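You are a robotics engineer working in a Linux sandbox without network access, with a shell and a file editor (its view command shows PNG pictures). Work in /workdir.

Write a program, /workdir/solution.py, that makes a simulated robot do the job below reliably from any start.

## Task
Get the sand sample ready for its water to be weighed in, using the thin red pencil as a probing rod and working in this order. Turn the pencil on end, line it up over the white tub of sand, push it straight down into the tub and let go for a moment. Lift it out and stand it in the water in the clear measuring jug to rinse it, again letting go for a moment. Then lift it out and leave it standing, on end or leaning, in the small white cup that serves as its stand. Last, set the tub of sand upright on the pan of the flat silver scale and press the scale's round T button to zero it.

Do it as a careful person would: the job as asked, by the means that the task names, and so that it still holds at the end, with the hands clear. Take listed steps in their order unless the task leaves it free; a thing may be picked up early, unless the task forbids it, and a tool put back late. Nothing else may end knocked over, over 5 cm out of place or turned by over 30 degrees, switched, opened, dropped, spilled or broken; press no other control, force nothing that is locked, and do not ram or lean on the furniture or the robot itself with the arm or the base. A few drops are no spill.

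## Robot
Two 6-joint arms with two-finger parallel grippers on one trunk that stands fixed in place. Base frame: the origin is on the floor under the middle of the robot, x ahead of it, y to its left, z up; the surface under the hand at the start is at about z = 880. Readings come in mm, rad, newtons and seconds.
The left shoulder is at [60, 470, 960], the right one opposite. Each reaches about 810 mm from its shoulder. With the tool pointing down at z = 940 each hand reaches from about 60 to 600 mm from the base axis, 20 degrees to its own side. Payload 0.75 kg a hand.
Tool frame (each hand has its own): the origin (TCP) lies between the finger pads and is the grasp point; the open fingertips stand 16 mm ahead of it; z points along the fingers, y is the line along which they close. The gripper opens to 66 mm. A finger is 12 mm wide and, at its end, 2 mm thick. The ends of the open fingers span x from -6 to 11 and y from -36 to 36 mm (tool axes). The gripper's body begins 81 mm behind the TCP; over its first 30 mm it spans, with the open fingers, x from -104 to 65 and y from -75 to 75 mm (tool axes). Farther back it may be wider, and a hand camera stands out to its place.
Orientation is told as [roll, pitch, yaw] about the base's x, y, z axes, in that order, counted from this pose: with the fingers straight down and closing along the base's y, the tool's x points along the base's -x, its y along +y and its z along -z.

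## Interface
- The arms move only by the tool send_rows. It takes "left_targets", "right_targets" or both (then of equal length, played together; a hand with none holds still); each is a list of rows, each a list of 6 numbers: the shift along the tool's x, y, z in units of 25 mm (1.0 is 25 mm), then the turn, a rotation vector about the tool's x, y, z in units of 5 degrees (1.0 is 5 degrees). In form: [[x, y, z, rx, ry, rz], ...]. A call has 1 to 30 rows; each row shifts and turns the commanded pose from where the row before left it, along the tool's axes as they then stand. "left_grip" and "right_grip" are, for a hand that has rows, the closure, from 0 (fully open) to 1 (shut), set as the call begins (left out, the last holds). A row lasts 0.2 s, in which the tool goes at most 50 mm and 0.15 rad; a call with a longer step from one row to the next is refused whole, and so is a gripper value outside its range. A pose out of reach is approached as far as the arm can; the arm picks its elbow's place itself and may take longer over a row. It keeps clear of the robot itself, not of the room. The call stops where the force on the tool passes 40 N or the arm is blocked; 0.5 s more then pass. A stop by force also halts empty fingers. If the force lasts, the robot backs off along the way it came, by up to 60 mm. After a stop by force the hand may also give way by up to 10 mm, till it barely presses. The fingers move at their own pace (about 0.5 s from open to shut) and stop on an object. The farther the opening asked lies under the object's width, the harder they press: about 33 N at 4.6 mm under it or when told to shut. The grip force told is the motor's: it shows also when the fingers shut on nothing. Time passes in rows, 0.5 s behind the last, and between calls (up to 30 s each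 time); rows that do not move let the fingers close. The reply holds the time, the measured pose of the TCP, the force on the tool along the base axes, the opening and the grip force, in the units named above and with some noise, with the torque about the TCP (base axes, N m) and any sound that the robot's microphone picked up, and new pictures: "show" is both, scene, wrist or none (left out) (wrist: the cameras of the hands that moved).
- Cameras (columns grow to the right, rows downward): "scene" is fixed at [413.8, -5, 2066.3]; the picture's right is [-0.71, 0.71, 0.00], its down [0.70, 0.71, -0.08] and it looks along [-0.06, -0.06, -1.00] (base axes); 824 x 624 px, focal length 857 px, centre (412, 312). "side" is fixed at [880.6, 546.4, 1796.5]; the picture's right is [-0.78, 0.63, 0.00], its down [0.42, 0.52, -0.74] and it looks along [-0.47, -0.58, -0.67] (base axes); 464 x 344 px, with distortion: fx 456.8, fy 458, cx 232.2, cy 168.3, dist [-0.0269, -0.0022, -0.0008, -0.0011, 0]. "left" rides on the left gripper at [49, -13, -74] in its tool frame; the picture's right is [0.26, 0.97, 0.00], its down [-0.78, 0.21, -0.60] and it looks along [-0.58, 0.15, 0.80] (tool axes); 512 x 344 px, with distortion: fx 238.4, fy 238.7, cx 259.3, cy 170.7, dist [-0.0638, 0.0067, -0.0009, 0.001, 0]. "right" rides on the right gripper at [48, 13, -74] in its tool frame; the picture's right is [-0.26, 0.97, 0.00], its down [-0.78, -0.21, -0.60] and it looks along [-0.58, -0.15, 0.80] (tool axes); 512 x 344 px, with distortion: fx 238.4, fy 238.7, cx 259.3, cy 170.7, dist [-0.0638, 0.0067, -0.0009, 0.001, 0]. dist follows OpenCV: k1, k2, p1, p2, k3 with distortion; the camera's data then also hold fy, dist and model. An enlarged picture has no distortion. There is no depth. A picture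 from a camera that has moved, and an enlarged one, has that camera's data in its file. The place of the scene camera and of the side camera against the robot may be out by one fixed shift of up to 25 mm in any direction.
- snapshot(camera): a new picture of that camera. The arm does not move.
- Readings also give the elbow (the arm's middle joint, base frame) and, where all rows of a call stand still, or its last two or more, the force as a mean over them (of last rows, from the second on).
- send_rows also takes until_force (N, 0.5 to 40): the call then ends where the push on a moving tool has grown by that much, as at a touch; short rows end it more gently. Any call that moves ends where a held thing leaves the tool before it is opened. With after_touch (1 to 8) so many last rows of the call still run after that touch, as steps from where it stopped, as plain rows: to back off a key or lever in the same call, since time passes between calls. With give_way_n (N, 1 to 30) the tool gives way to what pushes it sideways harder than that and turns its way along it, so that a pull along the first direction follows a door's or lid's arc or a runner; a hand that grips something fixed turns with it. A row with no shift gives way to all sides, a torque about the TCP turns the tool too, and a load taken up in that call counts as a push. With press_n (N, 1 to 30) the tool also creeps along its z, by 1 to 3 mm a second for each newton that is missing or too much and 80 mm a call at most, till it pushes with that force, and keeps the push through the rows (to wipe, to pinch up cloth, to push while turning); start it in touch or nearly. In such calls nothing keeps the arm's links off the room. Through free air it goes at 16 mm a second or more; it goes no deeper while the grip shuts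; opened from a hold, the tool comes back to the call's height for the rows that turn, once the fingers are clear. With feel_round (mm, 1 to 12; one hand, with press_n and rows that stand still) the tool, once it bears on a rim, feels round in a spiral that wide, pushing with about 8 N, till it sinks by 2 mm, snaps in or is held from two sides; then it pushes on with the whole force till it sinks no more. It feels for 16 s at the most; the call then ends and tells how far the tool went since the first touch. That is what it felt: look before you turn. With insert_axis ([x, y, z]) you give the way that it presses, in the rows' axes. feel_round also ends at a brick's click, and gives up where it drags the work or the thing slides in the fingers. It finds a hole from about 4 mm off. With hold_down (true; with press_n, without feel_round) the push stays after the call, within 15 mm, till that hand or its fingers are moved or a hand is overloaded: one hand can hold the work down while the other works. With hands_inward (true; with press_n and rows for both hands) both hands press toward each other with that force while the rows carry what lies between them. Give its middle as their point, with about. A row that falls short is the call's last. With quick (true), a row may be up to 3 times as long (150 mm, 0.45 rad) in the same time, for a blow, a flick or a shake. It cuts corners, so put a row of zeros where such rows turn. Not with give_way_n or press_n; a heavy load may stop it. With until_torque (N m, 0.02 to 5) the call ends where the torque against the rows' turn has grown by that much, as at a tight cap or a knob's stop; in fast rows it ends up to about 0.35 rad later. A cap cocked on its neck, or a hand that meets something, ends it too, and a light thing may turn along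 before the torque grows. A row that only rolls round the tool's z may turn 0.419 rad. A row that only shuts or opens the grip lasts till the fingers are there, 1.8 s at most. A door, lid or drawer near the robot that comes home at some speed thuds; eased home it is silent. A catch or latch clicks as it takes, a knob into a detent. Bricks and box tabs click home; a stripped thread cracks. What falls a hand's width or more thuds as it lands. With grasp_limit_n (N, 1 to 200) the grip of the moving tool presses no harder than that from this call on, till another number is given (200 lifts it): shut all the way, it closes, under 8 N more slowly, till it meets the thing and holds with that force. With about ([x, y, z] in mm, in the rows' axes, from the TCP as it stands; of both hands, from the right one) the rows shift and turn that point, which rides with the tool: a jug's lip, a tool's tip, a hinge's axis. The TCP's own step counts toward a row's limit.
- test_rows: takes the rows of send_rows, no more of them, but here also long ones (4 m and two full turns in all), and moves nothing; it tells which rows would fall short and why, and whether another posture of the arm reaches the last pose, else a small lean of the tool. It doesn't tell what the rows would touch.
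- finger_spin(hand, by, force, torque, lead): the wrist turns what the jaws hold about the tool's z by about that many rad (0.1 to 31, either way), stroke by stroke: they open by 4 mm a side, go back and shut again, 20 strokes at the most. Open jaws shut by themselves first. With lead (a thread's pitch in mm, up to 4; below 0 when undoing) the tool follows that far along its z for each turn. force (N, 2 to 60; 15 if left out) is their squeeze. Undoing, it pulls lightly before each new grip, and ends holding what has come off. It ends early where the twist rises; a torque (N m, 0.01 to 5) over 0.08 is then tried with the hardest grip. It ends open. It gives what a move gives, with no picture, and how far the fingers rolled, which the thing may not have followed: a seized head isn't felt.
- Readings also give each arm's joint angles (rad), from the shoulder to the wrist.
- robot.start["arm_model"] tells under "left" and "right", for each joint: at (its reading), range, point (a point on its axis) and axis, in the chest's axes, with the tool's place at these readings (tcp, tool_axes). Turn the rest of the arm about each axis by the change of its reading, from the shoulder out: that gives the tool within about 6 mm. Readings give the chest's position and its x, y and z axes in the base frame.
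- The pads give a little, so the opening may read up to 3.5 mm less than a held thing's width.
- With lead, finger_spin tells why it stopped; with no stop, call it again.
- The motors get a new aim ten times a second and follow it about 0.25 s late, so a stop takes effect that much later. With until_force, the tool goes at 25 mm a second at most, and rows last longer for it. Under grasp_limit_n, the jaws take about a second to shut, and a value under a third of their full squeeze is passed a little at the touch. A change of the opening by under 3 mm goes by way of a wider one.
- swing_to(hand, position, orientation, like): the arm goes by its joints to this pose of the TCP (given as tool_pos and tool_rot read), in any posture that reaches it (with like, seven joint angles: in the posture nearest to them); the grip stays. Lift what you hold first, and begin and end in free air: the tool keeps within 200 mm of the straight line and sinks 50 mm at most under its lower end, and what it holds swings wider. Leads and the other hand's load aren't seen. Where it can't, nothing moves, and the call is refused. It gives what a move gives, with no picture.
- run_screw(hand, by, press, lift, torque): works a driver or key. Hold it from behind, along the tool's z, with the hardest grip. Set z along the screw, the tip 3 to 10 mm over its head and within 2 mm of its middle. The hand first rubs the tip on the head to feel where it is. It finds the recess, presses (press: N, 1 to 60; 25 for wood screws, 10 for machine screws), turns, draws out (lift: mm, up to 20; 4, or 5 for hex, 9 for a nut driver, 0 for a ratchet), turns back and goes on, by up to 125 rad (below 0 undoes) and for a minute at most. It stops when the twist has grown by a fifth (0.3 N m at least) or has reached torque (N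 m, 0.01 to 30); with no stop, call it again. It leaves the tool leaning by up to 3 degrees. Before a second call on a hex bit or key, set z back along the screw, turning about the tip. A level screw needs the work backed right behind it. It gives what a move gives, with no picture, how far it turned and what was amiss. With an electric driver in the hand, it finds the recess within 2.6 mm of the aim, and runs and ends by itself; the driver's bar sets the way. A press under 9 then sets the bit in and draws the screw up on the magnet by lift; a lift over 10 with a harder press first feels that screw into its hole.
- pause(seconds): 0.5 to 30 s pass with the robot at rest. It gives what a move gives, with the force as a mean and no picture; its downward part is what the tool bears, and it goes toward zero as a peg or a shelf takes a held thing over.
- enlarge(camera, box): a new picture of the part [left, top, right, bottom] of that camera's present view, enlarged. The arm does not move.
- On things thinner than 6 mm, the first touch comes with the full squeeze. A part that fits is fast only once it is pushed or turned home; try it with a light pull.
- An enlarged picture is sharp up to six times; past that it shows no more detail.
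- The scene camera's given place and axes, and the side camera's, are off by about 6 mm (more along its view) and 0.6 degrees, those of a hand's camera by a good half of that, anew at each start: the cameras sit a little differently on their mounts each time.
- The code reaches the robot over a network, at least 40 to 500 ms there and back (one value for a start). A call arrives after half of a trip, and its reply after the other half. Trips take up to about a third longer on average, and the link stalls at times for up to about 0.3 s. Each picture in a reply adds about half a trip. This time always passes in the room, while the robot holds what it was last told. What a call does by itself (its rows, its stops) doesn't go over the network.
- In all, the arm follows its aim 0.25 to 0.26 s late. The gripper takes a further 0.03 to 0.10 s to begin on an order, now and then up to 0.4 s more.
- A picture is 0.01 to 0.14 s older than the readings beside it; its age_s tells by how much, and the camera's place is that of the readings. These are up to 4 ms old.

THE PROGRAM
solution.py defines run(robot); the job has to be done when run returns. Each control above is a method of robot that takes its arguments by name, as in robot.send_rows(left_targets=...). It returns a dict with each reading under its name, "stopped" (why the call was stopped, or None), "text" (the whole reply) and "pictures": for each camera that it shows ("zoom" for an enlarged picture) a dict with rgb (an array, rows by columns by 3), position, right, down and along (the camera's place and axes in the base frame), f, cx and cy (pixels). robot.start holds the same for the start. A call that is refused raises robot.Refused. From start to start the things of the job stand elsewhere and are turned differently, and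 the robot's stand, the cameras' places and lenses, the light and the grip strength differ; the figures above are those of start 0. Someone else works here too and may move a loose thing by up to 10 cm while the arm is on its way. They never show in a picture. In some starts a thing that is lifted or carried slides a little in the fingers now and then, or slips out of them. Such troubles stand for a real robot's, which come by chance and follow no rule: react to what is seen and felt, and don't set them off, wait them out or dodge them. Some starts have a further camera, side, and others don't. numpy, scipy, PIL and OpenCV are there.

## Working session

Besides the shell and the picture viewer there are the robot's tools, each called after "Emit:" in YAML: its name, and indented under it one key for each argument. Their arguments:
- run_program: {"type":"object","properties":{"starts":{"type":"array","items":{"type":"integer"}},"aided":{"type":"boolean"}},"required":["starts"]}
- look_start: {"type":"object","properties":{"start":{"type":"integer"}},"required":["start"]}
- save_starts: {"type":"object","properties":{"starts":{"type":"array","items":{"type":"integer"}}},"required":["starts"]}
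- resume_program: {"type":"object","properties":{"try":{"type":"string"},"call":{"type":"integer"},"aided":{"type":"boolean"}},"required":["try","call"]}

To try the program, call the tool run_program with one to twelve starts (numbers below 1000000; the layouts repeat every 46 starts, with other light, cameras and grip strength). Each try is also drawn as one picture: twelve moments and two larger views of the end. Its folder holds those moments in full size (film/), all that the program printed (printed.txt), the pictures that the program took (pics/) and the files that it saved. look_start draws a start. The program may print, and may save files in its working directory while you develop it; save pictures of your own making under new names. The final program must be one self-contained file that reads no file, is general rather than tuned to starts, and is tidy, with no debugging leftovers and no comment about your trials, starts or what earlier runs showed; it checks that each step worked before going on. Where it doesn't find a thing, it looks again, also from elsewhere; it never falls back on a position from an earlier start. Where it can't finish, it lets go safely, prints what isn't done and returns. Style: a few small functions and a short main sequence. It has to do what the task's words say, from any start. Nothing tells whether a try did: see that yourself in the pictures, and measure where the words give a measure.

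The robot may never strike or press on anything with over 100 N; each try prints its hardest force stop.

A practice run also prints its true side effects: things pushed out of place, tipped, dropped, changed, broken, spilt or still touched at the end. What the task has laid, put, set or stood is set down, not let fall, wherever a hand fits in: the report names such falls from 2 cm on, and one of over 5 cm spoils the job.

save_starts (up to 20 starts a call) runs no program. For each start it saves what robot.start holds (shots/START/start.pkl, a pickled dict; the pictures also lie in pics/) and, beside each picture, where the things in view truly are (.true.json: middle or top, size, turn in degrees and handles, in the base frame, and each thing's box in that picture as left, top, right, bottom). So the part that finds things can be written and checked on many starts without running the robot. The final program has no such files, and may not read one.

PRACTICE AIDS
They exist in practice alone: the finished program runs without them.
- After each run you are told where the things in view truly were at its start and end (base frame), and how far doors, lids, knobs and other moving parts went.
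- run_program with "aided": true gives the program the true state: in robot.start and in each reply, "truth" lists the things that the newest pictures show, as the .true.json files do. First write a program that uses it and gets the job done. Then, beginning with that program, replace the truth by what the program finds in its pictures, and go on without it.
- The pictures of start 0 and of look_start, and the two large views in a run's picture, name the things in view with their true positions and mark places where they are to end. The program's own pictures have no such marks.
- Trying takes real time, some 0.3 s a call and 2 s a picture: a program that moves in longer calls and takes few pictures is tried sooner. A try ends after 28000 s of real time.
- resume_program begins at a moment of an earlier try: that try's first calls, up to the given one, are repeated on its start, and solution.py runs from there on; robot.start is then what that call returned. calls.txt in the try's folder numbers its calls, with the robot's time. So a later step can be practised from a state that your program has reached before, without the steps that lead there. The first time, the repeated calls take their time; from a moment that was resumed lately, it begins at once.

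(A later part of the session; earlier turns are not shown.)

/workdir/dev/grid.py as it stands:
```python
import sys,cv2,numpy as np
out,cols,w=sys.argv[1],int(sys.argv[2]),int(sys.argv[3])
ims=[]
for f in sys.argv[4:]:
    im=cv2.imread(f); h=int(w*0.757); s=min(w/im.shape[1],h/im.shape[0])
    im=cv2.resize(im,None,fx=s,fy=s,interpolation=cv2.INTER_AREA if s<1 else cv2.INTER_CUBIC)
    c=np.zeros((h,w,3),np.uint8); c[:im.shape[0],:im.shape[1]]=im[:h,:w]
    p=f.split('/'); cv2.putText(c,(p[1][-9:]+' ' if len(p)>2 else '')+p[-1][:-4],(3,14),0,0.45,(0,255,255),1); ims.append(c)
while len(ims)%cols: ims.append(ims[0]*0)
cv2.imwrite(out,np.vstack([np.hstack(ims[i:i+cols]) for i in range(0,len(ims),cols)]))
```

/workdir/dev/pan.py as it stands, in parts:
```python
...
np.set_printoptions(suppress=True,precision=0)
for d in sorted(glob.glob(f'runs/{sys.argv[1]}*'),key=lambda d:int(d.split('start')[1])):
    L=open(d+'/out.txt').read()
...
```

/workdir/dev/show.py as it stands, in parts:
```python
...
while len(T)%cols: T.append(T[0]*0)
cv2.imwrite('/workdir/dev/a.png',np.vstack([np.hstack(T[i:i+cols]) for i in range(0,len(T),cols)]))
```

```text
truly, at the start (base frame, mm): pencil middle [321.0, 102.0, 884.0], turned 61.0 degrees; sand tub middle [323.0, -115.0, 923.0], turned 115.0 degrees; measuring jug middle [604.0, 121.0, 952.0], turned 43.0 degrees; dosing cup middle [450.0, 30.0, 923.0], turned -90.0 degrees; kitchen scale pan top [588.0, -180.0, 898.0], turned -90.0 degrees; kitchen scale tare button middle [483.0, -245.0, 899.0], slid to -0.0 (shut 0.0, open 2.0); mixer switch middle [566.0, 410.0, 1157.0], turned to -60.0 degrees (shut -60.0, open 60.0); marker pen middle [290.0, -280.0, 889.0], turned -90.0 degrees; belt start button middle [554.0, -606.0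, 943.0], slid to -0.0 (shut 0.0, open 4.0); gauging trowel middle [330.0, -805.0, 908.0], turned -90.0 degrees; belt stop button middle [554.0, -672.0, 943.0], slid to -0.0 (shut 0.0, open 4.0); mixer paddle middle [640.0, 410.0, 977.0], turned to -0.0 degrees (shut 0.0, open 360.0); mixing bowl middle [640.0, 410.0, 965.0], turned -90.0 degrees; belt direction switch middle [617.0, -606.0, 944.0], turned to -35.0 degrees (shut -35.0, open 35.0); mixer head middle [725.0, 410.0, 1180.0], slid to 0.0 (shut 0.0, open 170.0); belt speed switch middle [617.0, -672.0, 944.0], turned to -35.0 degrees (shut -35.0, open 35.0)
truly, at the end (base frame, mm): pencil middle [429.0, 35.0, 959.0], turned -11.0 degrees; sand tub middle [595.0, -176.0, 941.0], turned 112.0 degrees; measuring jug middle [604.0, 121.0, 952.0], turned 43.0 degrees; dosing cup middle [450.0, 28.0, 923.0], turned -90.0 degrees; kitchen scale pan top [588.0, -180.0, 898.0], turned -90.0 degrees; kitchen scale tare button middle [483.0, -245.0, 899.0], slid to -0.0 (shut 0.0, open 2.0); mixer switch middle [566.0, 410.0, 1157.0], turned to -60.0 degrees (shut -60.0, open 60.0); marker pen middle [290.0, -280.0, 889.0], turned -90.0 degrees; belt start button middle [554.0, -606.0, 943.0], slid to -0.0 (shut 0.0, open 4.0); gauging trowel middle [330.0, -805.0, 908.0], turned -90.0 degrees; belt stop button middle [554.0, -672.0, 943.0], slid to -0.0 (shut 0.0, open 4.0); belt direction switch middle [617.0, -606.0, 944.0], turned to -35.0 degrees (shut -35.0, open 35.0); mixing bowl middle [640.0, 410.0, 965.0], turned -90.0 degrees; belt speed switch middle [617.0, -672.0, 944.0], turned to -35.0 degrees (shut -35.0, open 35.0)
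truly, parts that move: kitchen scale tare button slides from 0 (shut) to 2 (open) mm: -0 at the start, -0 to 2 on the way, -0 at the end; mixer switch turns from -60 (shut) to 60 (open) degrees: -60 at the start, -60 to -60 on the way, -60 at the end; belt start button slides from 0 (shut) to 4 (open) mm: -0 at the start, -0 to -0 on the way, -0 at the end; belt stop button slides from 0 (shut) to 4 (open) mm: -0 at the start, -0 to -0 on the way, -0 at the end; mixer paddle turns from 0 (shut) to 360 (open) degrees: -0 at the start, -0 to -0 on the way, -0 at the end; belt direction switch turns from -35 (shut) to 35 (open) degrees: -35 at the start, -35 to -35 on the way, -35 at the end; mixer head slides from 0 (shut) to 170 (open) mm: 0 at the start, 0 to 0 on the way, 0 at the end; belt speed switch turns from -35 (shut) to 35 (open) degrees: -35 at the start, -35 to -35 on the way, -35 at the end
Done: finding the things
Done: probing the sand
Done: rinsing the pencil
Done: standing the pencil in its cup
Done: setting the tub on the scale
Done: zeroing the scale

start 311: the program ran to its end; ended at 396 s after 201 calls; force stops 0; side effects: none; picture: runs/031_start311/film.png
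truly, at the start (base frame, mm): pencil middle [371.0, 163.0, 884.0], turned -96.0 degrees; sand tub middle [300.0, -109.0, 923.0], turned -25.0 degrees; measuring jug middle [583.0, 133.0, 952.0], turned 88.0 degrees; dosing cup middle [612.0, -41.0, 923.0], turned -92.0 degrees; kitchen scale pan top [628.0, -188.0, 898.0], turned -90.0 degrees; kitchen scale tare button middle [523.0, -253.0, 899.0], slid to -0.0 (shut 0.0, open 2.0); mixer switch middle [566.0, 360.0, 1157.0], turned to -60.0 degrees (shut -60.0, open 60.0); marker pen middle [330.0, -288.0, 889.0], turned -90.0 degrees; belt start button middle [554.0, -656.0, 943.0], slid to -0.0 (shut 0.0, open 4.0); mixer paddle middle [640.0, 360.0, 977.0], turned to -0.0 degrees (shut 0.0, open 360.0); mixing bowl middle [640.0, 360.0, 965.0], turned -90.0 degrees; gauging trowel middle [330.0, -855.0, 908.0], turned -90.0 degrees; belt stop button middle [554.0, -722.0, 943.0], slid to -0.0 (shut 0.0, open 4.0); belt direction switch middle [617.0, -656.0, 944.0], turned to -35.0 degrees (shut -35.0, open 35.0); mixer head middle [725.0, 360.0, 1180.0], slid to 0.0 (shut 0.0, open 170.0)
truly, at the end (base frame, mm): pencil middle [594.0, -32.0, 959.0], turned -22.0 degrees; sand tub middle [633.0, -182.0, 941.0], turned -28.0 degrees; measuring jug middle [583.0, 133.0, 952.0], turned 88.0 degrees; dosing cup middle [613.0, -43.0, 923.0], turned -92.0 degrees; kitchen scale pan top [628.0, -188.0, 898.0], turned -90.0 degrees; kitchen scale tare button middle [523.0, -253.0, 899.0], slid to -0.0 (shut 0.0, open 2.0); mixer switch middle [566.0, 360.0, 1157.0], turned to -60.0 degrees (shut -60.0, open 60.0); marker pen middle [330.0, -288.0, 889.0], turned -90.0 degrees; belt start button middle [554.0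, -656.0, 943.0], slid to -0.0 (shut 0.0, open 4.0); gauging trowel middle [330.0, -855.0, 908.0], turned -90.0 degrees; mixer paddle middle [640.0, 360.0, 977.0], turned to -0.0 degrees (shut 0.0, open 360.0); belt stop button middle [554.0, -722.0, 943.0], slid to -0.0 (shut 0.0, open 4.0); mixing bowl middle [640.0, 360.0, 965.0], turned -90.0 degrees; belt direction switch middle [617.0, -656.0, 944.0], turned to -35.0 degrees (shut -35.0, open 35.0)
truly, parts that move: kitchen scale tare button slides from 0 (shut) to 2 (open) mm: -0 at the start, -0 to 2 on the way, -0 at the end; mixer switch turns from -60 (shut) to 60 (open) degrees: -60 at the start, -60 to -60 on the way, -60 at the end; belt start button slides from 0 (shut) to 4 (open) mm: -0 at the start, -0 to -0 on the way, -0 at the end; mixer paddle turns from 0 (shut) to 360 (open) degrees: -0 at the start, -0 to -0 on the way, -0 at the end; belt stop button slides from 0 (shut) to 4 (open) mm: -0 at the start, -0 to -0 on the way, -0 at the end; belt direction switch turns from -35 (shut) to 35 (open) degrees: -35 at the start, -35 to -35 on the way, -35 at the end; mixer head slides from 0 (shut) to 170 (open) mm: 0 at the start, 0 to 0 on the way, 0 at the end; top tool chest drawer slides from 0 (shut) to 375 (open) mm: 0 at the start, 0 to 0 on the way, 0 at the end
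Done: finding the things
Done: probing the sand
Done: rinsing the pencil
Done: standing the pencil in its cup
Done: setting the tub on the scale
Done: zeroing the scale
```

```bash
cd /workdir
ls runs/031_start303/pics | grep png | tr '\n' ' '; echo; grep -v send_rows runs/031_start303/calls.txt | head -70 | tr '\n' ';'; grep -n "stop" runs/031_start303/calls.txt | cut -c1-100
```

```text
000_left.png 000_right.png 000_scene.png 000_side.png 003_zoom.png 004_zoom.png 005_zoom.png 007_zoom.png 010_left.png 013_left.png 017_left.png 022_right.png 025_right.png 029_right.png 032_zoom.png 033_zoom.png 034_zoom.png 035_zoom.png 038_left.png 043_left.png 058_zoom.png 059_zoom.png 060_zoom.png 061_zoom.png 064_left.png 071_left.png 080_right.png 081_left.png 082_zoom.png 085_right.png 086_zoom.png 089_left.png 104_right.png 109_zoom.png 110_zoom.png 112_zoom.png 113_zoom.png 117_left.png 122_left.png 135_right.png 136_left.png 137_zoom.png 139_right.png 141_zoom.png 143_left.png 155_right.png 159_zoom.png 160_zoom.png 161_zoom.png 162_zoom.png 165_left.png 171_zoom.png 172_zoom.png 174_zoom.png 175_zoom.png 177_left.png 181_left.png 188_right.png 189_left.png 191_zoom.png 194_right.png 195_zoom.png 197_left.png 210_right.png 214_zoom.png 215_zoom.png 216_zoom.png 217_zoom.png 223_left.png 224_right.png 225_zoom.png 230_right.png 231_zoom.png 238_right.png 239_zoom.png 248_zoom.png 249_zoom.png 250_zoom.png 251_zoom.png 253_right.png 254_zoom.png 262_right.png 265_zoom.png 
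3 4.3 s enlarge;4 4.8 s enlarge;5 5.3 s enlarge;6 5.8 s enlarge;23 70.3 s enlarge;24 70.8 s enlarge;25 71.2 s enlarge;26 71.7 s enlarge;43 108.3 s enlarge;44 108.7 s enlarge;45 109.2 s enlarge;46 109.8 s enlarge;63 147.8 s enlarge;66 153.0 s enlarge;85 195.0 s enlarge;86 195.5 s enlarge;87 196.0 s enlarge;88 196.5 s enlarge;109 241.9 s enlarge;112 247.3 s enlarge;128 281.5 s enlarge;129 282.2 s enlarge;130 282.6 s enlarge;131 283.1 s enlarge;139 306.5 s enlarge;140 306.9 s enlarge;141 307.4 s enlarge;142 307.9 s enlarge;156 344.0 s enlarge;160 350.4 s enlarge;177 383.8 s enlarge;178 384.3 s enlarge;179 384.8 s enlarge;180 385.3 s enlarge;187 409.4 s enlarge;193 420.6 s enlarge;200 435.0 s enlarge;208 451.0 s enlarge;209 451.5 s enlarge;210 452.1 s enlarge;211 452.6 s enlarge;214 461.5 s enlarge;224 478.8 s enlarge;
```

View /workdir/runs/031_start303/film.png

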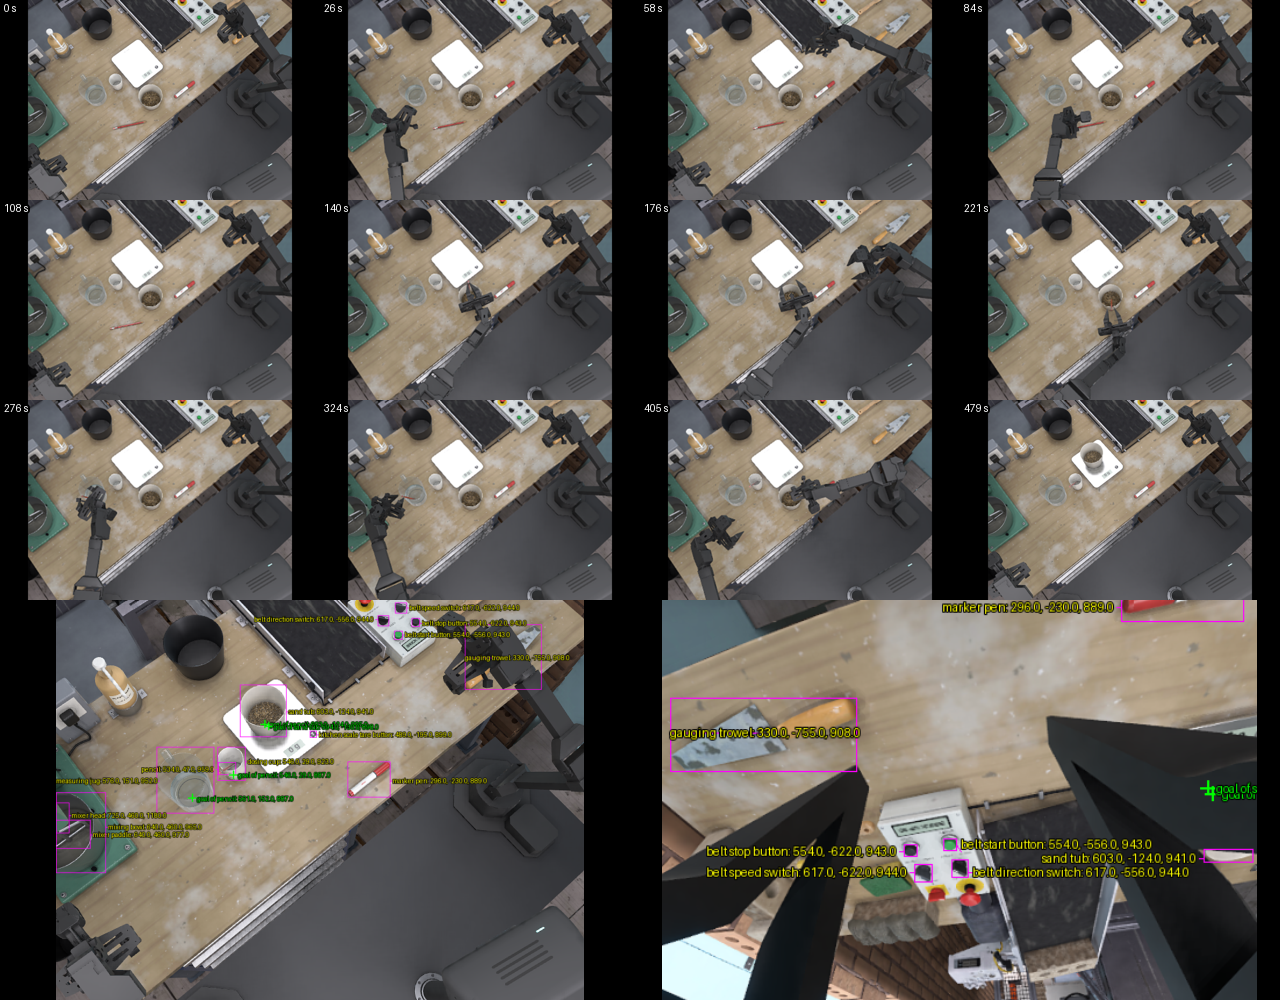

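```bash
cd /workdir; cat > dev/chk.py <<'E'
import sys,glob,re,json,cv2,numpy as np
rows=[]
for d in sorted(glob.glob(f'runs/{sys.argv[1]}*'),key=lambda d:int(d.split('start')[1])):
    P=sorted(glob.glob(d+'/pics/*.png'),key=lambda f:int(f.split('/')[-1].split('_')[0])); P=[p for p in P if '/000_' not in p]
    kind=[p.split('_')[-1][:-4] for p in P]; out=[]
    for i in range(2,len(P)-4):
        if kind[i]!='zoom' and kind[i-1] not in('zoom',kind[i]) and kind[i+1:i+5]==['zoom']*4:
            im=cv2.imread(P[i]); im=im[0:250,156:356] if im[0,0] is not None else im; out.append(im)
    z=cv2.imread([p for p in P if 'zoom' in p][-1]); out=out[-3:]
    while len(out)<3: out.append(np.zeros((250,200,3),np.uint8))
    g=cv2.GaussianBlur(z.min(-1),(0,0),25); y,x=np.unravel_index(g.argmax(),g.shape)
    m=cv2.morphologyEx(np.uint8(z.min(-1)>0.85*g.max()),cv2.MORPH_CLOSE,np.ones((15,15))); n,l,st,c=cv2.connectedComponentsWithStats(m); k=1+st[1:,4].argmax(); x,y=st[k,0]+st[k,2]//2,st[k,1]+st[k,3]//2
    x,y=np.clip(x-125,0,824-250),np.clip(y-125,0,624-250); out.append(z[y:y+250,x:x+250])
    r=np.hstack(out); cv2.putText(r,d.split('start')[1],(3,16),0,0.6,(0,255,255),2); rows.append(r)
while len(rows)%2: rows.append(rows[0]*0)
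cv2.imwrite('dev/a.png',np.vstack([np.hstack(rows[i:i+2]) for i in range(0,len(rows),2)]))
E
python3 dev/chk.py 031; python3 dev/grid.py dev/b.png 3 512 runs/031_start303/pics/{155_right,165_left,177_left,181_left,159_zoom,171_zoom}.png
```

```text
(no output)
```

View /workdir/dev/a.png

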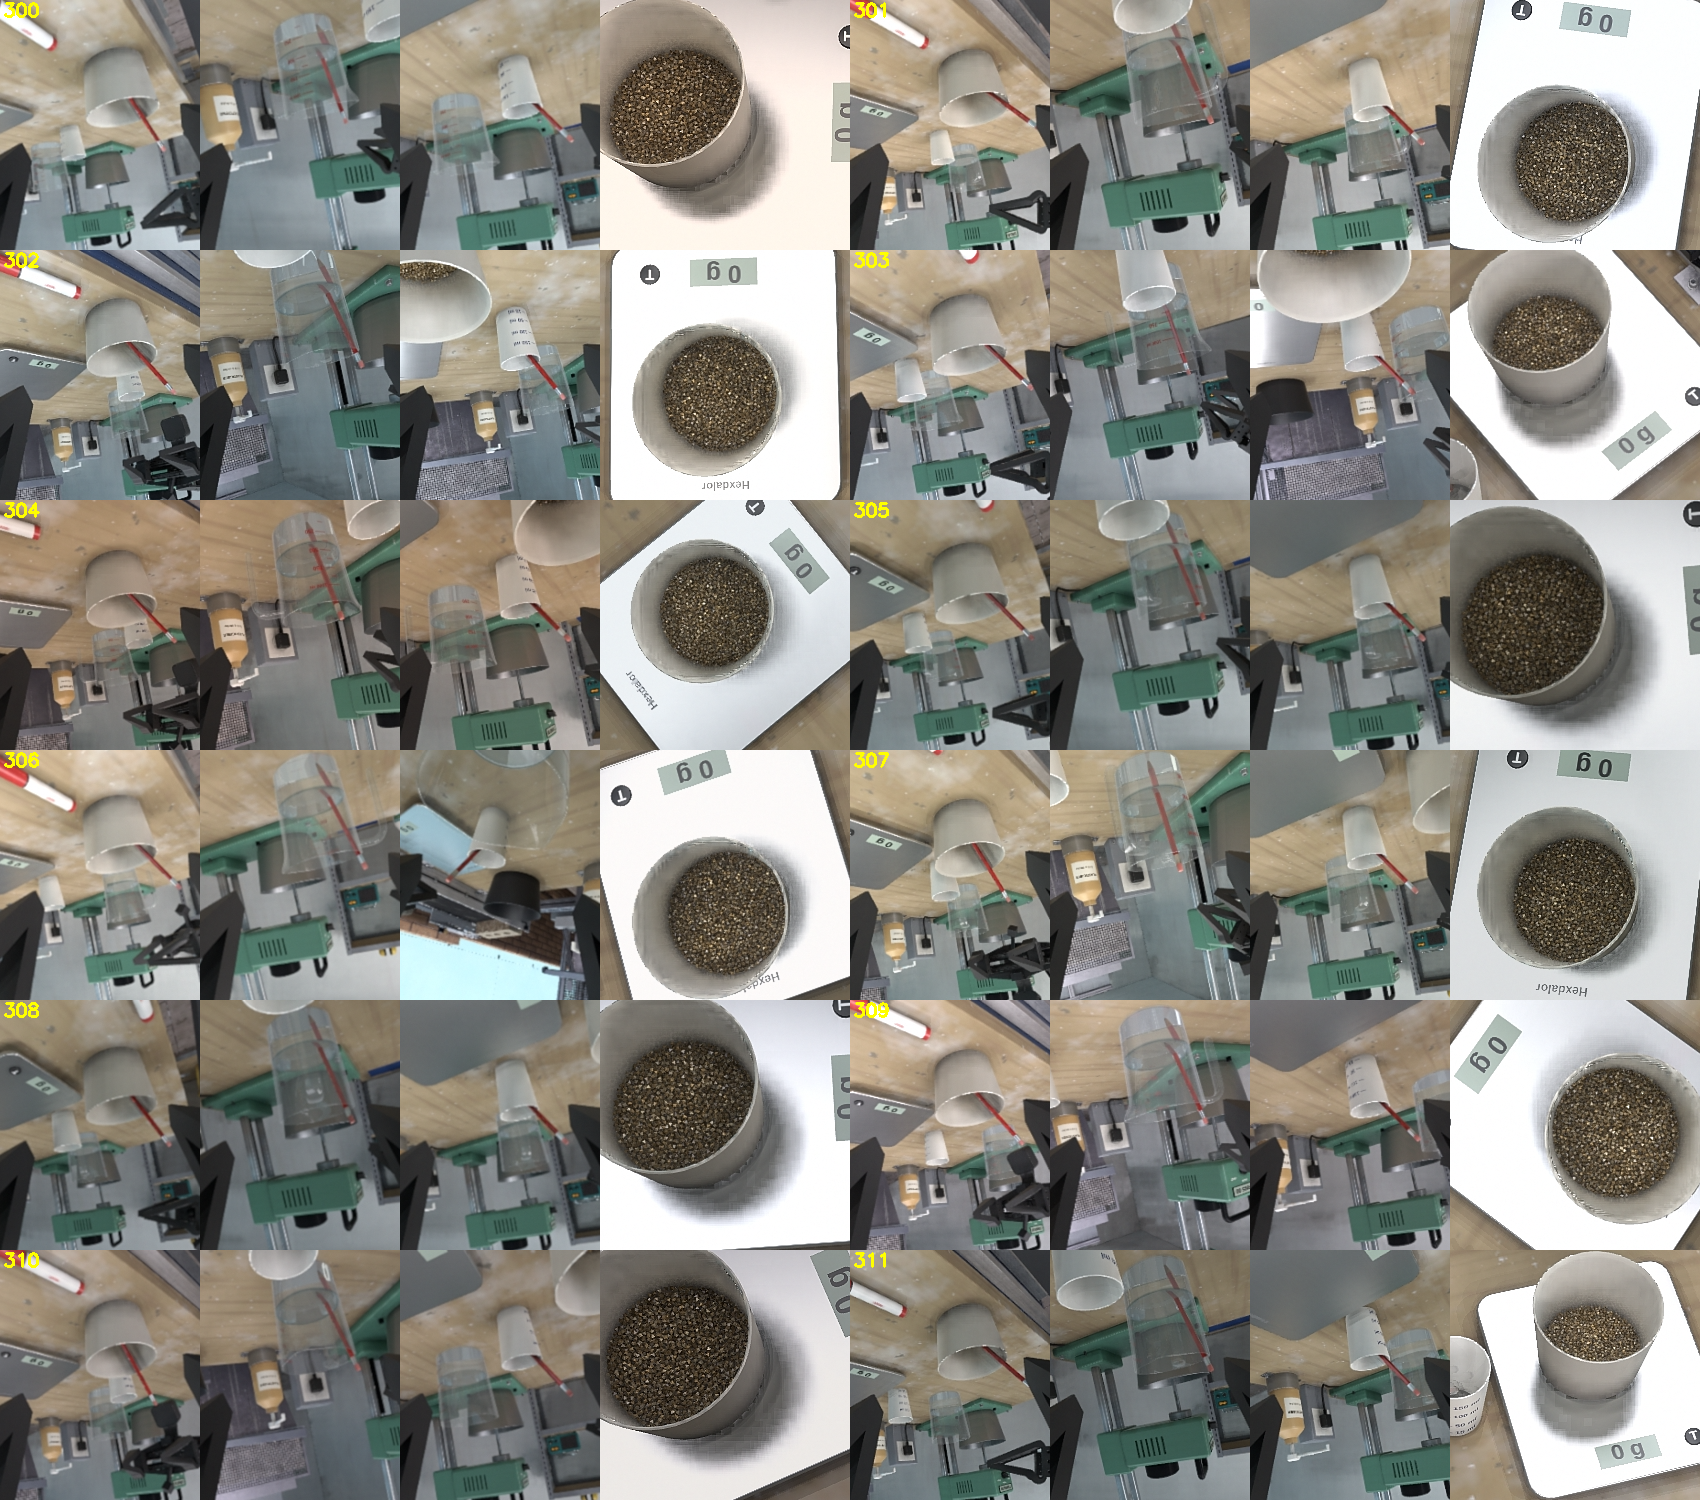

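View /workdir/dev/b.png

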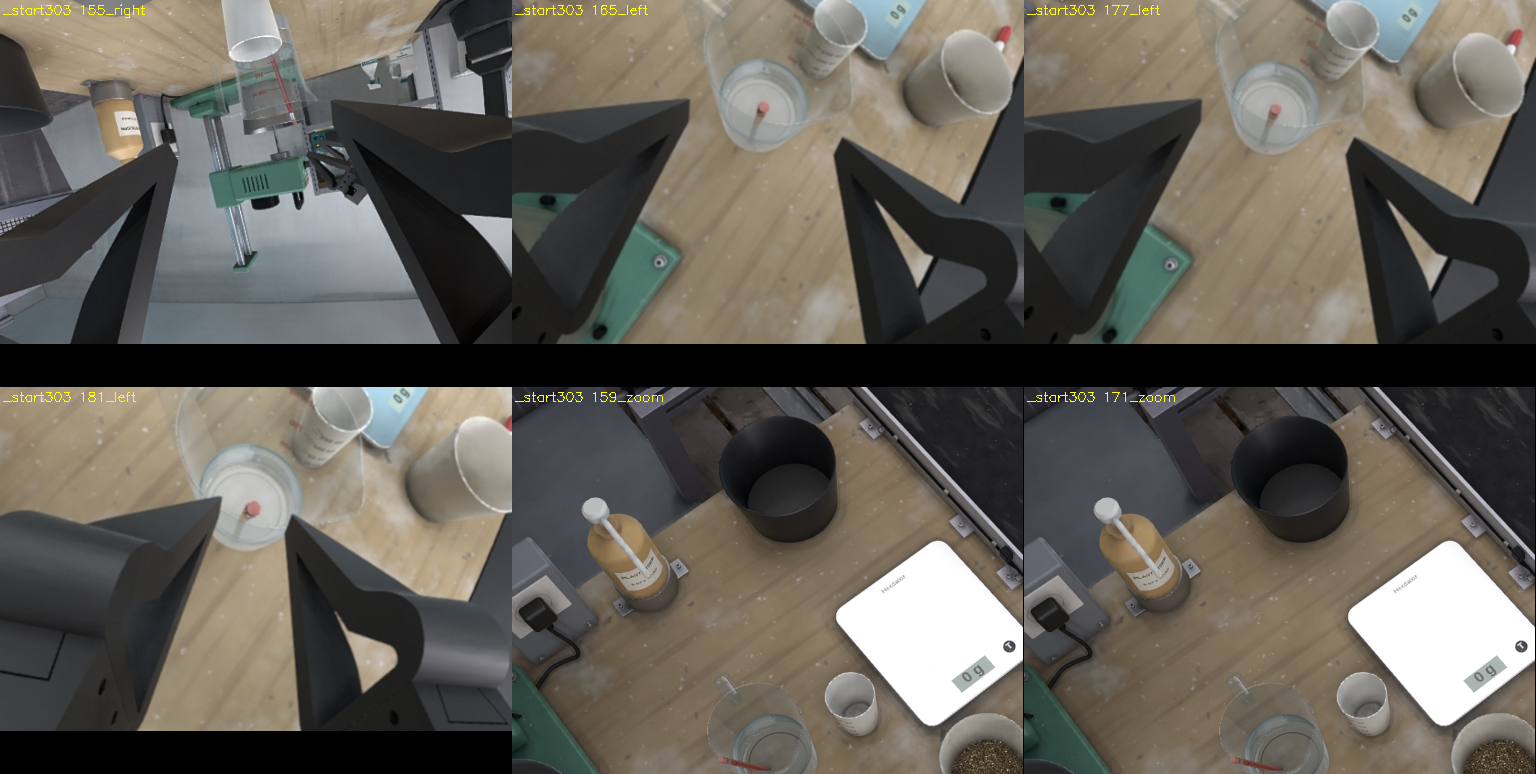

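```bash
cd /workdir; wc -l solution.py src/*.py; for s in 302 303 307 309; do echo "== $s"; cat runs/031_start$s/printed.txt; ls runs/031_start$s; done
```

```text
  1109 solution.py
   109 src/1_head.py
    84 src/2_vision.py
   274 src/2b_scene.py
   214 src/3_arm.py
   192 src/4_plan.py
   236 src/5_job.py
  2218 total
== 302
Done: finding the things
While probing the sand: the pencil is no longer where it was
Done: probing the sand
Done: rinsing the pencil
Done: standing the pencil in its cup
Done: setting the tub on the scale
Done: zeroing the scale
calls.txt
film
film.png
pics
printed.txt
solution.py
== 303
Done: finding the things
While probing the sand: the left arm stopped: stopped in row 9 (left hand): the held thing left the tool; the commanded pose is now the measured one
Done: probing the sand
Done: rinsing the pencil
While standing the pencil in its cup: the pencil is no longer where it was
Done: standing the pencil in its cup
Done: setting the tub on the scale
Done: zeroing the scale
calls.txt
film
film.png
pics
printed.txt
solution.py
== 307
Done: finding the things
While probing the sand: the pencil is no longer where it was
Done: probing the sand
Done: rinsing the pencil
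Done: standing the pencil in its cup
While setting the tub on the scale: the right arm stopped: stopped in row 3 (right hand): the held thing left the tool; the commanded pose is now the measured one
Done: setting the tub on the scale
Done: zeroing the scale
calls.txt
film
film.png
pics
printed.txt
solution.py
== 309
Done: finding the things
While probing the sand: the pencil is no longer where it was
Done: probing the sand
Done: rinsing the pencil
Done: standing the pencil in its cup
Done: setting the tub on the scale
Done: zeroing the scale
calls.txt
film
film.png
pics
printed.txt
solution.py
```

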